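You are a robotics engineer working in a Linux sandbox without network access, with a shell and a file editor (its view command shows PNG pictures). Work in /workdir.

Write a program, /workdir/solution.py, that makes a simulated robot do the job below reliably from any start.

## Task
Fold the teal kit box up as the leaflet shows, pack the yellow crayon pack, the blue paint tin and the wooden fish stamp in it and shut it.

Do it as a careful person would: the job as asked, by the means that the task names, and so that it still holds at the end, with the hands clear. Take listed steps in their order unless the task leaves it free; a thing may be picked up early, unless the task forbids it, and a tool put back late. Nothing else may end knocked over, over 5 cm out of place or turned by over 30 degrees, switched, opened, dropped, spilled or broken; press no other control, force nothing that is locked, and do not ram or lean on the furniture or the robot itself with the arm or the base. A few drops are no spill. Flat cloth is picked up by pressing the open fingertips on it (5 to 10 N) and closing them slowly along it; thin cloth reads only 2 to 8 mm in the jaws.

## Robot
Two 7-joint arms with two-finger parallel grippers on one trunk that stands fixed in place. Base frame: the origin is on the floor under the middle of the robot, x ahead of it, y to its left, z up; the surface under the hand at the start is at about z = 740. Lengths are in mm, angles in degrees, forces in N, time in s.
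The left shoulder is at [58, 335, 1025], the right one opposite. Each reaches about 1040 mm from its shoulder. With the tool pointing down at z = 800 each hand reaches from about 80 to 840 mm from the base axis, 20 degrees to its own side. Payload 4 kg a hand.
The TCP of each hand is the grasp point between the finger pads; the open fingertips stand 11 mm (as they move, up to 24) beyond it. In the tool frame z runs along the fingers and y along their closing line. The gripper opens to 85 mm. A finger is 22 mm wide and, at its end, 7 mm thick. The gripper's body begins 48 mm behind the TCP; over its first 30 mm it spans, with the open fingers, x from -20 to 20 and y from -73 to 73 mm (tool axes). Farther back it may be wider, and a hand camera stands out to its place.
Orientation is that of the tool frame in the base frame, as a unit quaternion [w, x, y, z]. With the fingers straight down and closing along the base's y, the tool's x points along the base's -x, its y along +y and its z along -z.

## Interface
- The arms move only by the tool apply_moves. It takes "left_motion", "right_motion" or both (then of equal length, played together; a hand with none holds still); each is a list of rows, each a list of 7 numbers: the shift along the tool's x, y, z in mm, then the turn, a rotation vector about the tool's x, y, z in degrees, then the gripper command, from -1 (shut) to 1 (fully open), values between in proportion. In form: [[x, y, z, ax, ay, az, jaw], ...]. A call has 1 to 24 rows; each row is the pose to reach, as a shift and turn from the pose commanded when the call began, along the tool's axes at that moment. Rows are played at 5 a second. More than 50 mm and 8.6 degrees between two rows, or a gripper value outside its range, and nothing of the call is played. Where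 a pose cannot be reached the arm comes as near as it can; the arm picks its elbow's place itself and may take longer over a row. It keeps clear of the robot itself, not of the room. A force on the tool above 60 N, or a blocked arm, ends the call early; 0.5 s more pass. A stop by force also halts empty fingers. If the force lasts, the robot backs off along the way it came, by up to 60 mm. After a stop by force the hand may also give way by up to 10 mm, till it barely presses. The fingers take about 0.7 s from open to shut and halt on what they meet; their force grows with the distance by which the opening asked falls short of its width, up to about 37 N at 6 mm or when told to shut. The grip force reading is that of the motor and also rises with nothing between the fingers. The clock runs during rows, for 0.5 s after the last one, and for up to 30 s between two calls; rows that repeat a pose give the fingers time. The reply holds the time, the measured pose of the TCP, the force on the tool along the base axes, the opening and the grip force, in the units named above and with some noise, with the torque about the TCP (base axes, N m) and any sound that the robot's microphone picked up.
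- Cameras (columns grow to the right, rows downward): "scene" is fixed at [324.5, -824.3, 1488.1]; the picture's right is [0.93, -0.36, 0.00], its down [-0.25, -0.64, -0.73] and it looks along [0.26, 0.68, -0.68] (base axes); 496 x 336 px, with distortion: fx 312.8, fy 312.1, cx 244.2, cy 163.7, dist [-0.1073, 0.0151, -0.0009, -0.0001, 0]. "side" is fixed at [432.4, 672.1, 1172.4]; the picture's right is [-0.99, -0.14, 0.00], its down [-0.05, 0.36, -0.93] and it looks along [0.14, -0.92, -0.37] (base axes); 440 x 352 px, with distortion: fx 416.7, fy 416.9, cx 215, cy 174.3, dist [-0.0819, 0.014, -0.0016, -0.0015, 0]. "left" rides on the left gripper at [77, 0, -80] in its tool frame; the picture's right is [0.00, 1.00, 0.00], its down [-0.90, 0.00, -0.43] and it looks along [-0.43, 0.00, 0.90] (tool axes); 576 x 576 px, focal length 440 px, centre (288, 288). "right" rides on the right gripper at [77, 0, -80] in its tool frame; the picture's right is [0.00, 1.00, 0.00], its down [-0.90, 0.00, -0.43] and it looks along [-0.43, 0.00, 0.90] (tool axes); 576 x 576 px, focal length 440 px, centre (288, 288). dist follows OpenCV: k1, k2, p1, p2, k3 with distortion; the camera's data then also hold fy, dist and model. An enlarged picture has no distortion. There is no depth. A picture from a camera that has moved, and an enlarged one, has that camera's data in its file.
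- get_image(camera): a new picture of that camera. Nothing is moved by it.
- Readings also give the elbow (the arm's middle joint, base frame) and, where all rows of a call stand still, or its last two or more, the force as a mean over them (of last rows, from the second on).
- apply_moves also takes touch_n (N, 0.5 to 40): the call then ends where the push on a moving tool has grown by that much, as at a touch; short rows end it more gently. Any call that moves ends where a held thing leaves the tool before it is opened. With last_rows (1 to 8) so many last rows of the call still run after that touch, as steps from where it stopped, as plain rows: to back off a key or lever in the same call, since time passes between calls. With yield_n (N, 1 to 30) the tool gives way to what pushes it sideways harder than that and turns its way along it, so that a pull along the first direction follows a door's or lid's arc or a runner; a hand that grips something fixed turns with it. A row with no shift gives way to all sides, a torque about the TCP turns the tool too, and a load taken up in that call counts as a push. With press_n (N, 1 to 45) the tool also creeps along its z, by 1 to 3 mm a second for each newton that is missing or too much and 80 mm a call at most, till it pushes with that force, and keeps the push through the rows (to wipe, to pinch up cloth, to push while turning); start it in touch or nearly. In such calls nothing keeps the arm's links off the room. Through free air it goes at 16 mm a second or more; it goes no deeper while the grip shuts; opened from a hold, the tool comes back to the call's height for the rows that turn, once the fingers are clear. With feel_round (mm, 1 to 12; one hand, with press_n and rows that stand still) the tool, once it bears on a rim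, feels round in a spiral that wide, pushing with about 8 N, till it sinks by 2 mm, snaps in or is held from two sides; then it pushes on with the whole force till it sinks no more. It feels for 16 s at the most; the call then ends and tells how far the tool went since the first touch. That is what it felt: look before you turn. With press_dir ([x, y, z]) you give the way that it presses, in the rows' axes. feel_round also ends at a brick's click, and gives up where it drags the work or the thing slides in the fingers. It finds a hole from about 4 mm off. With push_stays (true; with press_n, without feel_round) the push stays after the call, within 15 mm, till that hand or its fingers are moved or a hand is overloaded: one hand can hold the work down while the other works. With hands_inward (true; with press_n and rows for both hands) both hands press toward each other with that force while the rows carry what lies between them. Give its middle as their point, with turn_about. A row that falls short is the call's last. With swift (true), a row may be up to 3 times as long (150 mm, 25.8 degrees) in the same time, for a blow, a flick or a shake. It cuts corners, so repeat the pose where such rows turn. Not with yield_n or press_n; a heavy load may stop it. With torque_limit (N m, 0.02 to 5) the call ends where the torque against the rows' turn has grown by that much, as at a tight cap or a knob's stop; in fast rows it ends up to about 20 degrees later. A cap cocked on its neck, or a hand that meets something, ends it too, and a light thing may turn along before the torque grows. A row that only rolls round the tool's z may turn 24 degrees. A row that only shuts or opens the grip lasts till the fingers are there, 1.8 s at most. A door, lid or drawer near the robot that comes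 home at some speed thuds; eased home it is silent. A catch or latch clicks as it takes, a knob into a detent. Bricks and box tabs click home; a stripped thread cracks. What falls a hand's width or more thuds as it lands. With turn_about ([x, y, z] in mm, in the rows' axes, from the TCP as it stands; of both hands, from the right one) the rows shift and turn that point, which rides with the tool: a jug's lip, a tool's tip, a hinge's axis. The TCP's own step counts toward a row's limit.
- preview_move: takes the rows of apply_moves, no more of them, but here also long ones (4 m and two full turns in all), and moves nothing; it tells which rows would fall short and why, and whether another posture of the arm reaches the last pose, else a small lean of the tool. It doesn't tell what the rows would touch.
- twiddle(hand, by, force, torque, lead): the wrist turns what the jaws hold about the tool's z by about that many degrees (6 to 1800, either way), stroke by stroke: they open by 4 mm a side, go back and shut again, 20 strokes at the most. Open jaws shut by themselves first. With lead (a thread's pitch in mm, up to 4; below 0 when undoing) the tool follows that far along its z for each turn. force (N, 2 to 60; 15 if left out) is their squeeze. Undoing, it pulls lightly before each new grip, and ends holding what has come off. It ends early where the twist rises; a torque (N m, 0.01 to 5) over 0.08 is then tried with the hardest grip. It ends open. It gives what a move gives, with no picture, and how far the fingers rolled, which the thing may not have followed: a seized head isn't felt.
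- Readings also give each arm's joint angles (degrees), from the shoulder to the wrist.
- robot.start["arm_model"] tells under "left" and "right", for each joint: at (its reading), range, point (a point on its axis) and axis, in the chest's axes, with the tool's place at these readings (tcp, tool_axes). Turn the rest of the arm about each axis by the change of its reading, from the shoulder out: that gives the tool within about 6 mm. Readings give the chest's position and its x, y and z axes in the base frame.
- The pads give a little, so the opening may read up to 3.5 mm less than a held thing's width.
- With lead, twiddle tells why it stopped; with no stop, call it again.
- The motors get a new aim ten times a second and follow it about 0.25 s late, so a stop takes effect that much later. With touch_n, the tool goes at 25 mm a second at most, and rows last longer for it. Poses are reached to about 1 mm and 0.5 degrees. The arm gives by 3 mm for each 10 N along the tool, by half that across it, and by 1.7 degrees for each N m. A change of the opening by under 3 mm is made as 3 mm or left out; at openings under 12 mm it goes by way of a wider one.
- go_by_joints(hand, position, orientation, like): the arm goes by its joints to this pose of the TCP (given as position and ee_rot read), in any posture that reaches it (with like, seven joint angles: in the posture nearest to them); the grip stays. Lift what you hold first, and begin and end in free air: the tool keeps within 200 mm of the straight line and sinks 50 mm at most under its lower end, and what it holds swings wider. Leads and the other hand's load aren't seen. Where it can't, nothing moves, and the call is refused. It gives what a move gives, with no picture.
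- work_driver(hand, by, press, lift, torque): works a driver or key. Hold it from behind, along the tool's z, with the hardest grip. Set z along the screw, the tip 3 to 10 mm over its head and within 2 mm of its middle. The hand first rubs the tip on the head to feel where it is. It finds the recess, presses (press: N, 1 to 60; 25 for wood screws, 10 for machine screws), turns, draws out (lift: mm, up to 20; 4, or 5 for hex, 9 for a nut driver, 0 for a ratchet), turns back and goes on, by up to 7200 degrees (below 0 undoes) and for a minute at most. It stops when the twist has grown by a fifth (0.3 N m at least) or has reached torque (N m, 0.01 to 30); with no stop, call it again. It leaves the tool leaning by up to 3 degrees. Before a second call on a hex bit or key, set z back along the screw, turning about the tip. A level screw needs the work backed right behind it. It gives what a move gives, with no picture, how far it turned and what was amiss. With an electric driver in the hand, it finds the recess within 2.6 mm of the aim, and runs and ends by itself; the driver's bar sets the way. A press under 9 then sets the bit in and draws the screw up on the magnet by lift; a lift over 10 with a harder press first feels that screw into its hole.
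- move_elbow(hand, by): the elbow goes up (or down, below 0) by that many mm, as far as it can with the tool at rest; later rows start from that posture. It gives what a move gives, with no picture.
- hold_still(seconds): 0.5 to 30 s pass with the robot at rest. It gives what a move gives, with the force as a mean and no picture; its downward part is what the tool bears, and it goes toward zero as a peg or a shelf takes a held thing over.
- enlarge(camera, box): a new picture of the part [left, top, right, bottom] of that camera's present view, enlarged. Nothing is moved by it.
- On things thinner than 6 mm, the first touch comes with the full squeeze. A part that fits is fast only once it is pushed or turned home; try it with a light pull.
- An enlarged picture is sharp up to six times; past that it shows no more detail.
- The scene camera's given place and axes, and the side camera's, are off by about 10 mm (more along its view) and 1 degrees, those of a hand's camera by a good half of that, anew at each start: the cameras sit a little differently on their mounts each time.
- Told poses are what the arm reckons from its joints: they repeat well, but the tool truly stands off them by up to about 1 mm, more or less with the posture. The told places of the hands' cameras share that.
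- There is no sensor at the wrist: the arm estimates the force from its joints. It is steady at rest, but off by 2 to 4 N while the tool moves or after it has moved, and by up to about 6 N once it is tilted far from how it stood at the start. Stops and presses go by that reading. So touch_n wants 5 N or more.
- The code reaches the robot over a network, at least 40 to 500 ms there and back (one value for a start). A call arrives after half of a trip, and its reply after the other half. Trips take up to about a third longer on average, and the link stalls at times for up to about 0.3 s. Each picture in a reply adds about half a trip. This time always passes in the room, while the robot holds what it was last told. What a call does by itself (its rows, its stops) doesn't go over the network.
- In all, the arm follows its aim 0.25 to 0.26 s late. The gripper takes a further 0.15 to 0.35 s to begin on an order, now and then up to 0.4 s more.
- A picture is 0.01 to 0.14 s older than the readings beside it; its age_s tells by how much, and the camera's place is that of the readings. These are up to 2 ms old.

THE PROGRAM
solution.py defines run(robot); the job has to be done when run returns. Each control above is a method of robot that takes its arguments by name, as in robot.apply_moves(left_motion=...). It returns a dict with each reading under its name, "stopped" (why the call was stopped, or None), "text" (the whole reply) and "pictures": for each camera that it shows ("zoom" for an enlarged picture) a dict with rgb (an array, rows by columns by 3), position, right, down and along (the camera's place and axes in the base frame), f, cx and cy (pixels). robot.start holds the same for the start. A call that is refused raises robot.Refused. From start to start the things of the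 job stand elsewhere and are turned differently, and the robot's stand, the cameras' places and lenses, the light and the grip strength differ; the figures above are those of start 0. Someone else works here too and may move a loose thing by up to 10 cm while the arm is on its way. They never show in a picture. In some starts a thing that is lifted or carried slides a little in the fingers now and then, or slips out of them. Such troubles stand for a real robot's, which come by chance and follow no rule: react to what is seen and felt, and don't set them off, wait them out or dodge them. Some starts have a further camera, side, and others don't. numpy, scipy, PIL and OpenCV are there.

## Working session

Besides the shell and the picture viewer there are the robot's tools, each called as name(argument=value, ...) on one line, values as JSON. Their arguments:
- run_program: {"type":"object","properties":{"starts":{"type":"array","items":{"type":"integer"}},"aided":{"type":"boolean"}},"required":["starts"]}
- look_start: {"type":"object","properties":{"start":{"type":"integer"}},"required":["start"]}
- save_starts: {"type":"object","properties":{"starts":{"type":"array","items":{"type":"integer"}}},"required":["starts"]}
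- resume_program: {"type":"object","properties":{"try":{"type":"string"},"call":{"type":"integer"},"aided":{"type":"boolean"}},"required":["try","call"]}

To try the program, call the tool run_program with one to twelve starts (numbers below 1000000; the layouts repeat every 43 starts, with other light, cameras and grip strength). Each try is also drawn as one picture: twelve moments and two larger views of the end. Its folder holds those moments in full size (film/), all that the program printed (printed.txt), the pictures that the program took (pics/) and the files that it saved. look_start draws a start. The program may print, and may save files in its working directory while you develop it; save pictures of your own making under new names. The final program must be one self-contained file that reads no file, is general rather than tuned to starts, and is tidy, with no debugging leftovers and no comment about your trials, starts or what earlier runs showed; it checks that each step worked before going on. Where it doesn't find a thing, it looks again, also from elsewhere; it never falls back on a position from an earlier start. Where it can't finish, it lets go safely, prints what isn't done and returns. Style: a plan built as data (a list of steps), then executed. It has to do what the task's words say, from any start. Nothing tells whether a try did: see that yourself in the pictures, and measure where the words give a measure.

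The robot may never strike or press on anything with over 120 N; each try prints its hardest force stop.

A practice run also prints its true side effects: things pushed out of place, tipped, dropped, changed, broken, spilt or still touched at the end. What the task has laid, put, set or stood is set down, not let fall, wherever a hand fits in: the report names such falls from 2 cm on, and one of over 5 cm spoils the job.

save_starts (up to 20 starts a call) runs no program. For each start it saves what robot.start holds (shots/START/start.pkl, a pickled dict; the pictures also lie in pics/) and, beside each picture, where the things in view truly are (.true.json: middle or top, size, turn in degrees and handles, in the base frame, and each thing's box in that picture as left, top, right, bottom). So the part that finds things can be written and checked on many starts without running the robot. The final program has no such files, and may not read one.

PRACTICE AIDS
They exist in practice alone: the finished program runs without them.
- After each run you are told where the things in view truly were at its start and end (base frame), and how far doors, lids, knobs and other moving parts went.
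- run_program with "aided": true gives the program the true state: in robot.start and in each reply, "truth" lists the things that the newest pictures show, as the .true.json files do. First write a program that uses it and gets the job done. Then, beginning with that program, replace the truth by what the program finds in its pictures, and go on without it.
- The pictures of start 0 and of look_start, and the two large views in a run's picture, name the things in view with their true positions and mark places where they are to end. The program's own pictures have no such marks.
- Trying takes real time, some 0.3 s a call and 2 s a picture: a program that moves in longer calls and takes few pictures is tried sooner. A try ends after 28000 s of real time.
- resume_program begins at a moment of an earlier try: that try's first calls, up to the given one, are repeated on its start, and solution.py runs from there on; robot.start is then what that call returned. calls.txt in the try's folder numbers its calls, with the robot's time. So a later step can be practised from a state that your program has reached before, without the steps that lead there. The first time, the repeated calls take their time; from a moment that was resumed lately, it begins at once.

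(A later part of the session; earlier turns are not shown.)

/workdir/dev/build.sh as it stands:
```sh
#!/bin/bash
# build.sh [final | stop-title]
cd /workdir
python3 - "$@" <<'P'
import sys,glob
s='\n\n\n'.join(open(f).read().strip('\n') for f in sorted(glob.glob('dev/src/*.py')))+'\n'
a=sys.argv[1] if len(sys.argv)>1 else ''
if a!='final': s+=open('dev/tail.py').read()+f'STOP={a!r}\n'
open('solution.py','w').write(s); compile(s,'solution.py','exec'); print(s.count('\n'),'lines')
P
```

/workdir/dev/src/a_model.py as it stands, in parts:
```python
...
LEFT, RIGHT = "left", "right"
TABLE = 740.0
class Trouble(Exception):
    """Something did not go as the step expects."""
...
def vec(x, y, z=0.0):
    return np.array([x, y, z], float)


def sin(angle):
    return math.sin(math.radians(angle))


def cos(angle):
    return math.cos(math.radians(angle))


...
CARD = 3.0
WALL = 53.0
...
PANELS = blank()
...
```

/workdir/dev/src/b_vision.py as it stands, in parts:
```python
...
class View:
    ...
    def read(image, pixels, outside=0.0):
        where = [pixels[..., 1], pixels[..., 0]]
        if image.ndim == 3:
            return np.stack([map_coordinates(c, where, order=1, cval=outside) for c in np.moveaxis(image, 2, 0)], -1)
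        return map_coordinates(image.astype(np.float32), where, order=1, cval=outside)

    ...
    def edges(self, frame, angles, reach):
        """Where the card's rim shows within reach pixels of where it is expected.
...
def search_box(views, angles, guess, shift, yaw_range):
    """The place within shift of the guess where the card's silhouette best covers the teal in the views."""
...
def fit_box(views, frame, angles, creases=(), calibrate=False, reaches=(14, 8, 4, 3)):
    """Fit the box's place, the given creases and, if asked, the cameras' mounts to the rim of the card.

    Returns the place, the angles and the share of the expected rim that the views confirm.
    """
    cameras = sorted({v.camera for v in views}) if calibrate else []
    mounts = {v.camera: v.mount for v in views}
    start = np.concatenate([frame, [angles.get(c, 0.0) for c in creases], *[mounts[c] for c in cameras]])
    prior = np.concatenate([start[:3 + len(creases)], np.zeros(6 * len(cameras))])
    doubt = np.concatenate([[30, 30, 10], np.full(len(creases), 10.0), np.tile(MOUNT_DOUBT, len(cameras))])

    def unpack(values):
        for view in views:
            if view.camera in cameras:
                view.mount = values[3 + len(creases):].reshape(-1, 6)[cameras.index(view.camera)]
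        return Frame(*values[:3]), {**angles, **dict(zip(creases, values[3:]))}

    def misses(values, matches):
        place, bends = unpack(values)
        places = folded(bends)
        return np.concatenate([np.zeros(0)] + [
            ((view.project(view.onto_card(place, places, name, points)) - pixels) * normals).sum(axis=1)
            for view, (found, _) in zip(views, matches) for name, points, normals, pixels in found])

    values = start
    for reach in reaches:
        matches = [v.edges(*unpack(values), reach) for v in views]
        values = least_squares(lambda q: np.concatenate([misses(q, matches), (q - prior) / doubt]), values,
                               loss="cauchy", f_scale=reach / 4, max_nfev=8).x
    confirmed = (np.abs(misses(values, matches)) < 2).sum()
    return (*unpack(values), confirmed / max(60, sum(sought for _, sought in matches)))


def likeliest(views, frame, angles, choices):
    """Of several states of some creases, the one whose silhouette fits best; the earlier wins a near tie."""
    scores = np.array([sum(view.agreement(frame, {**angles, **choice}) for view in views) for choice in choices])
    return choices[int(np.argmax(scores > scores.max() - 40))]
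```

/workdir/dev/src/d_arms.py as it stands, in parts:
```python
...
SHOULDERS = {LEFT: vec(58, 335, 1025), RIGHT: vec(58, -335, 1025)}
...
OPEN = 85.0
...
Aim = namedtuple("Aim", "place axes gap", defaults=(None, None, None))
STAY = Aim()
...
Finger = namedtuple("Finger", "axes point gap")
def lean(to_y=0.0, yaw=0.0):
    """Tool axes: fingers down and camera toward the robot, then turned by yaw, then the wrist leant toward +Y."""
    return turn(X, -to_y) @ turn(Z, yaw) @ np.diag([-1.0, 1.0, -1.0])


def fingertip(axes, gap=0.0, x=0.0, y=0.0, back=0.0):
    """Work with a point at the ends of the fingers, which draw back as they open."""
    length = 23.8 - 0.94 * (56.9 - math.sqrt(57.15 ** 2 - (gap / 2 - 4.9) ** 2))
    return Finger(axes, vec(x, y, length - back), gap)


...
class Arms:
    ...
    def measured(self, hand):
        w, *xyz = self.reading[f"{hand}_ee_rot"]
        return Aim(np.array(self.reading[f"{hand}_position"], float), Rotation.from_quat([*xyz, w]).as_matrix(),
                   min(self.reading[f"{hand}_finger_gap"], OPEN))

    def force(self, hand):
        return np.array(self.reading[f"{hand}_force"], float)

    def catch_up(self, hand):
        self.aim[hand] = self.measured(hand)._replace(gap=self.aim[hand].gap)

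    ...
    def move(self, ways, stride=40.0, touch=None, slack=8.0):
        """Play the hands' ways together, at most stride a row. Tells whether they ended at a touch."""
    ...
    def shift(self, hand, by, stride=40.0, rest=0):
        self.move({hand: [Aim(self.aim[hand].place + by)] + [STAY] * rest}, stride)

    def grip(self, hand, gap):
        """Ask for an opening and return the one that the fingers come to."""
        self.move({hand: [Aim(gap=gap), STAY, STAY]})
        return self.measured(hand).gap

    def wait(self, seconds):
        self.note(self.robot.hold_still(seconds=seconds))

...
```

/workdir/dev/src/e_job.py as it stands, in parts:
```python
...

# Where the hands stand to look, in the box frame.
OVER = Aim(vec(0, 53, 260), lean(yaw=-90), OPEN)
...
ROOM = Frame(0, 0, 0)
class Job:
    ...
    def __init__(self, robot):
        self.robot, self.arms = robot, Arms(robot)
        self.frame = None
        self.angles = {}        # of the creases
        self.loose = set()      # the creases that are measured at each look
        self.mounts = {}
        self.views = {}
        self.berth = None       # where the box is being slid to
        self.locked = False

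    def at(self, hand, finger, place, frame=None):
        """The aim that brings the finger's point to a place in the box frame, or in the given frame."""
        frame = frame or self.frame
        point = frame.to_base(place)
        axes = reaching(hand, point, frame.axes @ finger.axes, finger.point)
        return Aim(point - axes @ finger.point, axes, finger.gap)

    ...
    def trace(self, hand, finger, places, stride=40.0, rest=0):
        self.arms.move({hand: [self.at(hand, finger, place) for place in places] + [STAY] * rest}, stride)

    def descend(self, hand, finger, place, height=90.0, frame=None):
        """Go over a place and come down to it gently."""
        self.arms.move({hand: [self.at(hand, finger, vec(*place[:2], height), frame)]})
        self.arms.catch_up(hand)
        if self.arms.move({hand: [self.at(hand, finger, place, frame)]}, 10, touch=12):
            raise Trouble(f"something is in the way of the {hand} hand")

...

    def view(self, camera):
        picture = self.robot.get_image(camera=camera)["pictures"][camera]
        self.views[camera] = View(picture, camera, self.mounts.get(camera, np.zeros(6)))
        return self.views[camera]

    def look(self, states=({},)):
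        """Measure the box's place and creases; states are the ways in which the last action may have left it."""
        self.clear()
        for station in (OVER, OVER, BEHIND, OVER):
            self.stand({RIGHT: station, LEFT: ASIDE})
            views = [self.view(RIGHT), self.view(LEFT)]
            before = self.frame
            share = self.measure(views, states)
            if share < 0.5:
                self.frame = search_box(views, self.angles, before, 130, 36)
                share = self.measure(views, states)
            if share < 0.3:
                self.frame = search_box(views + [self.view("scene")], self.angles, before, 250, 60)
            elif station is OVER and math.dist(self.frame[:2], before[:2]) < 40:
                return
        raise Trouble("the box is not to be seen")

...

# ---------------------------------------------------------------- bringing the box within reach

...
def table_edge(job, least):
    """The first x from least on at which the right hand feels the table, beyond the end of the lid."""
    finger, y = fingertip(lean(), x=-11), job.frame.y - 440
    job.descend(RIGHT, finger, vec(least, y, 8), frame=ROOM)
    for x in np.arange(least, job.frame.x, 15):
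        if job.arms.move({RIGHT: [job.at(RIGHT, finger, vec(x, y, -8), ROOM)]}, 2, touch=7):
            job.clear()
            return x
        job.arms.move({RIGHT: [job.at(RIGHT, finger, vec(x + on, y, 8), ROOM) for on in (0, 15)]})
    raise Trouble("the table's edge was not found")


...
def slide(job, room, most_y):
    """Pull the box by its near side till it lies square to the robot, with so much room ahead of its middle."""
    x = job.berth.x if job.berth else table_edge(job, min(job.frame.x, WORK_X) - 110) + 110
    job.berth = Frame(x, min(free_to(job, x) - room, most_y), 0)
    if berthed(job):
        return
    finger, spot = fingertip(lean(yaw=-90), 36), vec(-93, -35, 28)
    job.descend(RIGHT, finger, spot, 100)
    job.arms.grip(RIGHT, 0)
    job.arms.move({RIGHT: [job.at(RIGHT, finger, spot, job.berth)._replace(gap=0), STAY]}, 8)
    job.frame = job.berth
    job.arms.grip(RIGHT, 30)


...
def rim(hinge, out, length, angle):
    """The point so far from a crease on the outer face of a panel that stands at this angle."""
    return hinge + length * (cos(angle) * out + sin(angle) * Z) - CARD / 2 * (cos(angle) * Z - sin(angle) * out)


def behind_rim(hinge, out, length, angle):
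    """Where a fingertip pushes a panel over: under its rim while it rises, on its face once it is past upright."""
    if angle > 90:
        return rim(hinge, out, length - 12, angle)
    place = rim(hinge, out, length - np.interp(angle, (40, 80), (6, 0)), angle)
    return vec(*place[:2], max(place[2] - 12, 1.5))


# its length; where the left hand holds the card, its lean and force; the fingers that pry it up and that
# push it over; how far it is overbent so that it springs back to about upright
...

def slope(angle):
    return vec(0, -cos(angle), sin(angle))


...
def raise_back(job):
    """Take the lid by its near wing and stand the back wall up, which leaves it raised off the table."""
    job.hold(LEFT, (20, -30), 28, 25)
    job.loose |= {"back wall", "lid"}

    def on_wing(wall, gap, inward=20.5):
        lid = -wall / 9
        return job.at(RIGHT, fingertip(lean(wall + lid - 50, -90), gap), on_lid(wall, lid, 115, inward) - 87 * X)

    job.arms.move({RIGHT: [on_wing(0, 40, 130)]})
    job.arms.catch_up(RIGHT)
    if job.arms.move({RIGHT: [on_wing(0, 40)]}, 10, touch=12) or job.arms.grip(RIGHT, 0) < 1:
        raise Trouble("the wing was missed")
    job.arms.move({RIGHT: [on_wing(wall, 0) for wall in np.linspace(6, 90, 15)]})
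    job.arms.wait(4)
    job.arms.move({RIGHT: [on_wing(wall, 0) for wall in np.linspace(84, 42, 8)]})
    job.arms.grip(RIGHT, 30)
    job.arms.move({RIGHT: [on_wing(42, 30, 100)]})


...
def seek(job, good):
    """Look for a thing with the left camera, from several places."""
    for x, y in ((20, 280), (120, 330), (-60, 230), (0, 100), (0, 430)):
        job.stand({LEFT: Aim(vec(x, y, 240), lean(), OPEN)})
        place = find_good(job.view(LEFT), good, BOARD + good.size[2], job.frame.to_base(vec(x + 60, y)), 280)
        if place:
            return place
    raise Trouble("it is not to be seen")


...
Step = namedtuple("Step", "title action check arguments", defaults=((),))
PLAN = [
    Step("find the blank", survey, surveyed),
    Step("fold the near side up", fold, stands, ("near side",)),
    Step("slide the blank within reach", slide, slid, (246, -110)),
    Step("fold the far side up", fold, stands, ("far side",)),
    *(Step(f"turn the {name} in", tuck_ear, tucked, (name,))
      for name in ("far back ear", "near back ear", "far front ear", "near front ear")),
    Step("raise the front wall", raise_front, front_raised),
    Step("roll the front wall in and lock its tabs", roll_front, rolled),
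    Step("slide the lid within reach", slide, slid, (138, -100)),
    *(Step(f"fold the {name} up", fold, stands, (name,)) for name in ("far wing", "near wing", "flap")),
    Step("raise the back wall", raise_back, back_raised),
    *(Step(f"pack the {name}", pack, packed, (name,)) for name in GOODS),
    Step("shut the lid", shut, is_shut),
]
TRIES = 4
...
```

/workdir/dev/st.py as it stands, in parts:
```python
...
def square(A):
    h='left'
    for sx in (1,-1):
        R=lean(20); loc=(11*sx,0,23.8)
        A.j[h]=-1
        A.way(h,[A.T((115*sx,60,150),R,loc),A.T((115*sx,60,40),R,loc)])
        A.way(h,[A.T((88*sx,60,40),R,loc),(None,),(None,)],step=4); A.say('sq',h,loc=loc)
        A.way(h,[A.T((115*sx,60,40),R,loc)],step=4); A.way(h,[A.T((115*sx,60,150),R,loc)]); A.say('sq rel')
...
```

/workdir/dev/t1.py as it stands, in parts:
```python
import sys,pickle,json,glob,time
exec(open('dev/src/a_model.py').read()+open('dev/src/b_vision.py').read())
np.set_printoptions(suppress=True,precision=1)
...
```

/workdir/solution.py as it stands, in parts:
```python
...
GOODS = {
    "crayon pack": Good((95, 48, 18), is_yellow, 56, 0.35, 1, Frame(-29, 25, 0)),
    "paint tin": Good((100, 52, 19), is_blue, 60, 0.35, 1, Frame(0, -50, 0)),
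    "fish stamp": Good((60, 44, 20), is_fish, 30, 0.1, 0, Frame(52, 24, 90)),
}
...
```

```bash
cd /workdir; python3 - <<'E'
p='dev/src/b_vision.py'; s=open(p).read()
old=s[s.index("    values = start\n"):s.index("    confirmed = ")]
new='''    def residuals(values, matches, scale):
        miss = misses(values, matches) / scale
        return np.concatenate([scale * np.sign(miss) * np.sqrt(np.log1p(miss ** 2)), (values - prior) / doubt])

    values = start
    for reach in reaches:
        matches = [v.edges(*unpack(values), reach) for v in views]
        values = least_squares(residuals, values, x_scale=doubt, max_nfev=8, args=(matches, reach / 4)).x
'''
s=s.replace(old,new).replace("np.full(len(creases), 10.0)","np.full(len(creases), 6.0)")
open(p,'w').write(s)

p='dev/src/e_job.py'; s=open(p).read()
a=s.index("    def descend(self"); b=s.index("    def view(self")
s=s[:a]+'''    def descend(self, hand, finger, place, height=75.0, frame=None):
        """Go over a place and come down to it gently."""
        self.arms.move({hand: [self.at(hand, finger, vec(*place[:2], height), frame)]})
        self.arms.catch_up(hand)
        if self.arms.move({hand: [self.at(hand, finger, place, frame)]}, 10, touch=12):
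            raise Trouble(f"something is in the way of the {hand} hand")

    def hold(self, hand, spot, to_y, force):
        """Pin the card with one hand, and see with the other that it lies where it was last seen."""
        other, station = (RIGHT, BEHIND) if hand == LEFT else (LEFT, ASIDE)
        finger = fingertip(lean(to_y))
        self.stand({other: station, hand: (finger, vec(*spot, 120))})
        self.descend(hand, finger, vec(*spot, CARD + 11), 50)
        wanted = self.arms.force(hand) + force * Z
        self.trace(hand, finger, [vec(*spot, CARD + 1 - 0.55 * force)], 6, rest=1)
        for _ in range(3):
            excess = self.arms.force(hand) - wanted
            if np.abs(excess).max() < 3.5:
                break
            self.arms.shift(hand, np.clip(0.55 * excess, -8, 8), 4, rest=1)
        frame, _, share = fit_box([self.view(other)], self.frame, self.angles)
        if share < 0.25 or math.dist(frame[:2], self.frame[:2]) > 12:
            raise Trouble("the box has moved")

    def clear(self):
        """Let go of the card and raise both hands."""
        ways = {}
        for hand in SHOULDERS:
            place, axes, gap = self.arms.measured(hand)
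            if place[2] < TABLE + 150:
                pinching = gap > self.arms.aim[hand].gap + 1.5
                back = place + 20 * (Z - axes[:, 2])
                ways[hand] = ([Aim(gap=min(gap + 20, OPEN)), STAY, STAY] * pinching
                              + [Aim(place), Aim(place + 4 * Z), Aim(back), Aim(vec(*back[:2], TABLE + 170))])
        if ways:
            self.arms.move(ways, 30, slack=math.inf)

    def stand(self, stations, frame=None):
        self.arms.move({hand: [self.at(hand, *station, frame)] for hand, station in stations.items()}, slack=math.inf)
        for hand in stations:
            self.arms.catch_up(hand)

'''+s[b:]
a=s.index("    def look(self"); b=s.index("# ---------------------------------------------------------------- bringing")
s=s[:a]+'''    def look(self, *questions, station=OVER):
        """Measure the box's place and creases. A question lists the states that some creases may now be in."""
        self.clear()
        for place in (station, station, BEHIND if station is OVER else OVER, station):
            self.stand({RIGHT: place, LEFT: ASIDE})
            views = [self.view(RIGHT), self.view(LEFT)]
            before = self.frame
            share = self.measure(views, questions)
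            if share < 0.5:
                self.frame = search_box(views, self.angles, before, 130, 36)
                share = self.measure(views, questions)
            if share < 0.3:
                self.frame = search_box(views + [self.view("scene")], self.angles, before, 250, 60)
            elif place is station and math.dist(self.frame[:2], before[:2]) < 40:
                return
        raise Trouble("the box is not to be seen")

    def measure(self, views, questions):
        for states in questions:
            self.angles.update(likeliest(views, self.frame, self.angles, states))
        self.frame, self.angles, share = fit_box(views, self.frame, self.angles, sorted(self.loose))
        return share


'''+s[b:]
a=s.index("# Where the hands stand"); b=s.index("ROOM = ")
s=s[:a]+'''def lookout(x, y, z, axes):
    """A station from which an open hand looks: how it is held, and its place in the box frame."""
    return Finger(axes, np.zeros(3), OPEN), vec(x, y, z)


OVER = lookout(0, 53, 260, lean(yaw=-90))
BEHIND = lookout(-60, -300, 220, lean(-25))
ASIDE = lookout(-60, 300, 220, lean(25))
ACROSS = lookout(-60, 100, 200, lean(yaw=90))
'''+s[b:]
s=s.replace("        self.locked = False\n","")
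s=s.replace("job.stand({LEFT: Aim(vec(x, y, 240), lean(), OPEN)})","job.stand({LEFT: lookout(x, y, 240, lean())})")
s=s.replace("job.descend(RIGHT, finger, vec(least, y, 8), frame=ROOM)","job.descend(RIGHT, finger, vec(least, y, 6), frame=ROOM)")
s=s.replace("vec(x, y, -8), ROOM)]}, 2, touch=7)","vec(x, y, -6), ROOM)]}, 3, touch=7)").replace("vec(x + on, y, 8)","vec(x + on, y, 6)")
s=s.replace("job.descend(RIGHT, finger, spot, 100)","job.descend(RIGHT, finger, spot)")
s=s.replace("""    job.arms.grip(RIGHT, 0)
    job.arms.move({RIGHT: [job.at(RIGHT, finger, spot, job.berth)._replace(gap=0), STAY]}, 8)
    job.frame = job.berth
    job.arms.grip(RIGHT, 30)
""","""    if job.arms.grip(RIGHT, 0) < 1.5:
        raise Trouble("the near side was missed")
    job.arms.move({RIGHT: [job.at(RIGHT, finger, spot, job.berth)._replace(gap=0), STAY]}, 10)
    job.frame = job.berth
""")
a=s.index("# its length; where"); b=s.index("def slope(")
s=s[:a]+'''def pry_path(hinge, out, length, push):
    """Along the table into a panel's rim. The finger bears on the table, or it would ride up over the card."""
    flat = vec(*rim(hinge, out, length, 0)[:2], -3.5)
    return [flat + 6 * out + 3 * Z, flat + 6 * out, flat, flat - push * out]


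# its length; the fingers that pry it up and that push it over; how far it is overbent so that it springs
# back to about upright; the least angle at which it may then stand
Fold = namedtuple("Fold", "length pry push overbend least")
FAR_EDGE, NEAR_EDGE = fingertip(lean(), x=11), fingertip(lean(), x=-11)
FOLDS = {
    "far side": Fold(53.5, FAR_EDGE, FAR_EDGE, 165, 78),
    "near side": Fold(53.5, NEAR_EDGE, NEAR_EDGE, 165, 78),
    "far wing": Fold(45.5, FAR_EDGE, FAR_EDGE, 150, 70),
    "near wing": Fold(45.5, NEAR_EDGE, NEAR_EDGE, 150, 70),
    "flap": Fold(45.0, fingertip(lean(-10), 30, y=-15), fingertip(lean(-15), y=7, back=1.3), 152, 65),
}


def bend(job, name):
    """Pry a short panel off the table by its rim, then get behind it and overbend it."""
    length, pry, push, overbend, _ = FOLDS[name]
    hinge, out, arms = PANELS[name].hinge, PANELS[name].out, job.arms
    job.loose.add(name)
    path, holding = pry_path(hinge, out, length, 10), arms.aim[LEFT]
    job.descend(RIGHT, pry, path[0] + 7 * Z, 65)
    arms.move({RIGHT: [job.at(RIGHT, pry, place) for place in path] + [STAY],
               LEFT: [STAY] * 5 + [Aim(holding.place + job.frame.axes @ out * 5)]}, 4)
    arms.move({RIGHT: [job.at(RIGHT, pry, rim(hinge, out, length - 9, a) - Z) for a in np.linspace(0, 56, 14)]
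               + [STAY, job.at(RIGHT, pry, rim(hinge, out, length + 8, 56))],
               LEFT: [STAY] * 15 + [holding]}, 6)
    clear = path[0] + 3 * out + 50 * Z
    arms.move({RIGHT: [job.at(RIGHT, pry, clear)] + [job.at(RIGHT, push, clear)] * (1 if push is pry else 4)
               + [job.at(RIGHT, push, path[0] + z * Z) for z in (8, 3)]}, 12)
    job.trace(RIGHT, push, [behind_rim(hinge, out, length, a) for a in np.linspace(12, overbend, 20)])
    arms.wait(3.5)
    back = [behind_rim(hinge, out, length, a) for a in np.linspace(overbend, 60, 6)]
    job.trace(RIGHT, push, back + [vec(*back[-1][:2], 85)], 16)


def unbent(job, names):
    return [name for name in names if job.angles.get(name, 0) < FOLDS[name].least]


def fold(job, names, hold):
    job.hold(LEFT, *hold)
    for name in unbent(job, names):
        bend(job, name)


def ear_states(job, names):
    """Ears may get bent outward as their side is overbent."""
    ears = [ear for ear, p in PANELS.items() if p.parent in names and job.angles.get(ear, 0) < 60]
    return [[{ear: angle} for angle in (-35, -15, 0)] for ear in ears]


def stand_up(job, names, _):
    questions = [[{name: angle} for angle in (85, 70, 55, 25, 0)] for name in names if name != "flap"]
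    if "flap" in names:
        job.look([{"flap": angle} for angle in (85, 70, 55, 25, 0)], station=BEHIND)
        job.loose.discard("flap")
    job.look(*questions, *ear_states(job, names))
    return not unbent(job, names)


def untucked(job, names):
    return [name for name in names if job.angles.get(name, 0) < 60]


def tuck_ear(job, hand, finger, name):
    """Swing an ear in round its upright crease, well past square."""
    hinge = PANELS[name].hinge
    sx, sy = np.sign(hinge[:2])

    def behind_ear(angle):
        along, off = vec(-sx * sin(angle), sy * cos(angle)), vec(sx * cos(angle), sy * sin(angle))
        clearance = CARD / 2 + np.abs(off) @ (11, 7.5, 0)
        return vec(91.5 * sx, hinge[1], np.interp(angle, (20, 100), (8, 22))) + 42 * along + clearance * off

    job.descend(hand, finger, behind_ear(-65))
    job.trace(hand, finger, [behind_ear(a) for a in np.linspace(-55, 165, 21)])
    job.arms.wait(3.5)
    job.trace(hand, finger, [behind_ear(a) for a in np.linspace(150, 70, 5)] + [vec(*behind_ear(70)[:2], 80)])


def tuck_ears(job, names, hand):
    if hand == LEFT:
        job.hold(RIGHT, (0, -25), -28, 30)
    else:
        job.hold(LEFT, (0, 20), 35, 30)
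    for name in untucked(job, names):
        tuck_ear(job, hand, fingertip(lean(15 if hand == LEFT else -10)), name)


def tucked(job, names, _):
    job.look(*([{name: angle} for angle in (90, 20, 0, -35)] for name in names))
    return not untucked(job, names)


FRONT = 111.8   # from the front crease to the rim of the inner wall, lying flat
STRIP = ("front wall", "wall top", "inner wall")
LOCKED = dict(zip(STRIP, (90, 82, 98)))
STRIP_STATES = [dict(zip(STRIP, angles)) for angles in (
    (45, 15, 0), (33, 20, 0), (20, 15, 5), (55, 30, 10), (52, 56, 35), (70, 60, 45), (0, 6, 0), (0, 0, 0))]


def square_sides(job):
    """Push both sides upright, which brings the tops of the front ears down level."""
    for sx in (1, -1):
        finger = fingertip(lean(15), x=11 * sx)
        job.descend(LEFT, finger, vec(112 * sx, 50, 40))
        job.trace(LEFT, finger, [vec(x * sx, 50, 40) for x in (100, 94, 88, 88, 88, 88, 94, 108)]
                  + [vec(108 * sx, 50, 100)])


def raise_front(job):
    """Pry the front strip up by its rim and bend it past upright, so that a finger can get behind it."""
    hinge, pad = PANELS["front wall"].hinge, fingertip(lean(10), 30, y=15)
    path = pry_path(hinge, Y, FRONT, 8)
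    job.descend(LEFT, pad, path[0] + 7 * Z, 50)
    job.trace(LEFT, pad, path, 4, rest=1)
    job.trace(LEFT, pad, [rim(hinge, Y, FRONT - np.interp(a, (0, 30, 70), (7, 9, 4)), a)
                          - np.interp(a, (0, 70), (1, 14)) * Z for a in 100 * np.linspace(0, 1, 22) ** 1.4], rest=2)
    job.trace(LEFT, pad, [rim(hinge, Y, FRONT + 15, 100)], 8)
    job.stand({LEFT: ASIDE})
    job.angles.update(likeliest([job.view(LEFT)], job.frame, job.angles, STRIP_STATES))


def roll_front(job):
    """Roll the front strip over the ears, then pinch it and rock it till its tabs click into the base."""
    hinge, arms, gap = PANELS["front wall"].hinge, job.arms, 42

    def outer(to_y, place):
        return job.at(LEFT, fingertip(lean(to_y), gap, y=-gap / 2 - 7, back=1.3), place)

    def inner(to_y, y, z):
        return job.at(LEFT, fingertip(lean(to_y), gap, y=-gap / 2), vec(0, y, z))

    def pinching(to_y, width):
        return job.at(LEFT, Finger(lean(to_y), 6 * Z, 0), vec(0, 98 - width / 2, 28))

    if job.angles["wall top"] < 45:
        arms.move({LEFT: [outer(8, vec(0, 195, 150)), outer(8, vec(0, 195, 65))]
                   + [outer(8, rim(hinge, Y, FRONT - 4, a) - 11 * Z) for a in np.linspace(45, 90, 10)] + [STAY]})
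        arms.move({LEFT: [outer(8 + a / 7.5, rim(hinge + WALL * Z, Y, 44, 90 + a)) for a in np.linspace(5, 90, 18)]})
    else:
        arms.move({LEFT: [inner(20, 100, 120)]})
        arms.move({LEFT: [inner(20, 95, 60), inner(20, 65, 55)]}, 5)
    arms.move({LEFT: [inner(*stage) for stage in (
        (14, 58, 45), (8, 58, 35), (0, 58, 22), (0, 66, 16), (0, 76, 11))] + [STAY] * 2}, 3)
    clicks = arms.clicks
    arms.move({LEFT: [pinching(0, 26)] + [STAY] * 3})
    for to_y in (-9, 9) * 6:
        arms.move({LEFT: [pinching(to_y, arms.measured(LEFT).gap)] + [STAY] * 3})
        if arms.clicks >= clicks + 2:
            break
    arms.move({LEFT: [pinching(0, arms.measured(LEFT).gap)] + [STAY] * 2})


def lock_front(job):
    job.hold(RIGHT, (0, -45), -28, 30)
    square_sides(job)
    job.angles.update({"far side": 90, "near side": 90})
    for _ in range(4):
        if job.angles.get("front wall", 0) > 10:
            return roll_front(job)
        raise_front(job)
    raise Trouble("the front strip keeps slipping off the finger")


def front_locked(job):
    job.loose.clear()
    job.look([LOCKED] + STRIP_STATES)
    return job.angles["front wall"] == LOCKED["front wall"]


'''+s[b:]
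s=s.replace("    job.loose |= {\"back wall\", \"lid\"}\n","    job.loose = {\"back wall\", \"lid\"}\n")
a=s.index("PLAN = ["); b=s.index("TRIES")
s=s[:a]+'''PLAN = [
    Step("find the blank", survey, surveyed),
    Step("fold the near side up", fold, stand_up, (["near side"], ((25, 20), 40, 35))),
    Step("slide the blank within reach", slide, slid, (246, -110)),
    Step("fold the far side up", fold, stand_up, (["far side"], ((-15, 20), 40, 35))),
    Step("turn the back ears in", tuck_ears, tucked, (["far back ear", "near back ear"], RIGHT)),
    Step("turn the front ears in", tuck_ears, tucked, (["far front ear", "near front ear"], LEFT)),
    Step("roll the front wall in and lock its tabs", lock_front, front_locked),
    Step("slide the lid within reach", slide, slid, (138, -100)),
    Step("fold the lid's wings and flap up", fold, stand_up, (["far wing", "near wing", "flap"], ((0, -230), 35, 30))),
    Step("raise the back wall", raise_back, back_raised),
    *(Step(f"pack the {name}", pack, packed, (name,)) for name in GOODS),
    Step("shut the lid", shut, is_shut),
]
'''+s[b:]
open(p,'w').write(s)
E
dev/build.sh "slide the blank"; python3 -c "import solution"
```

```text
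1160 lines
```

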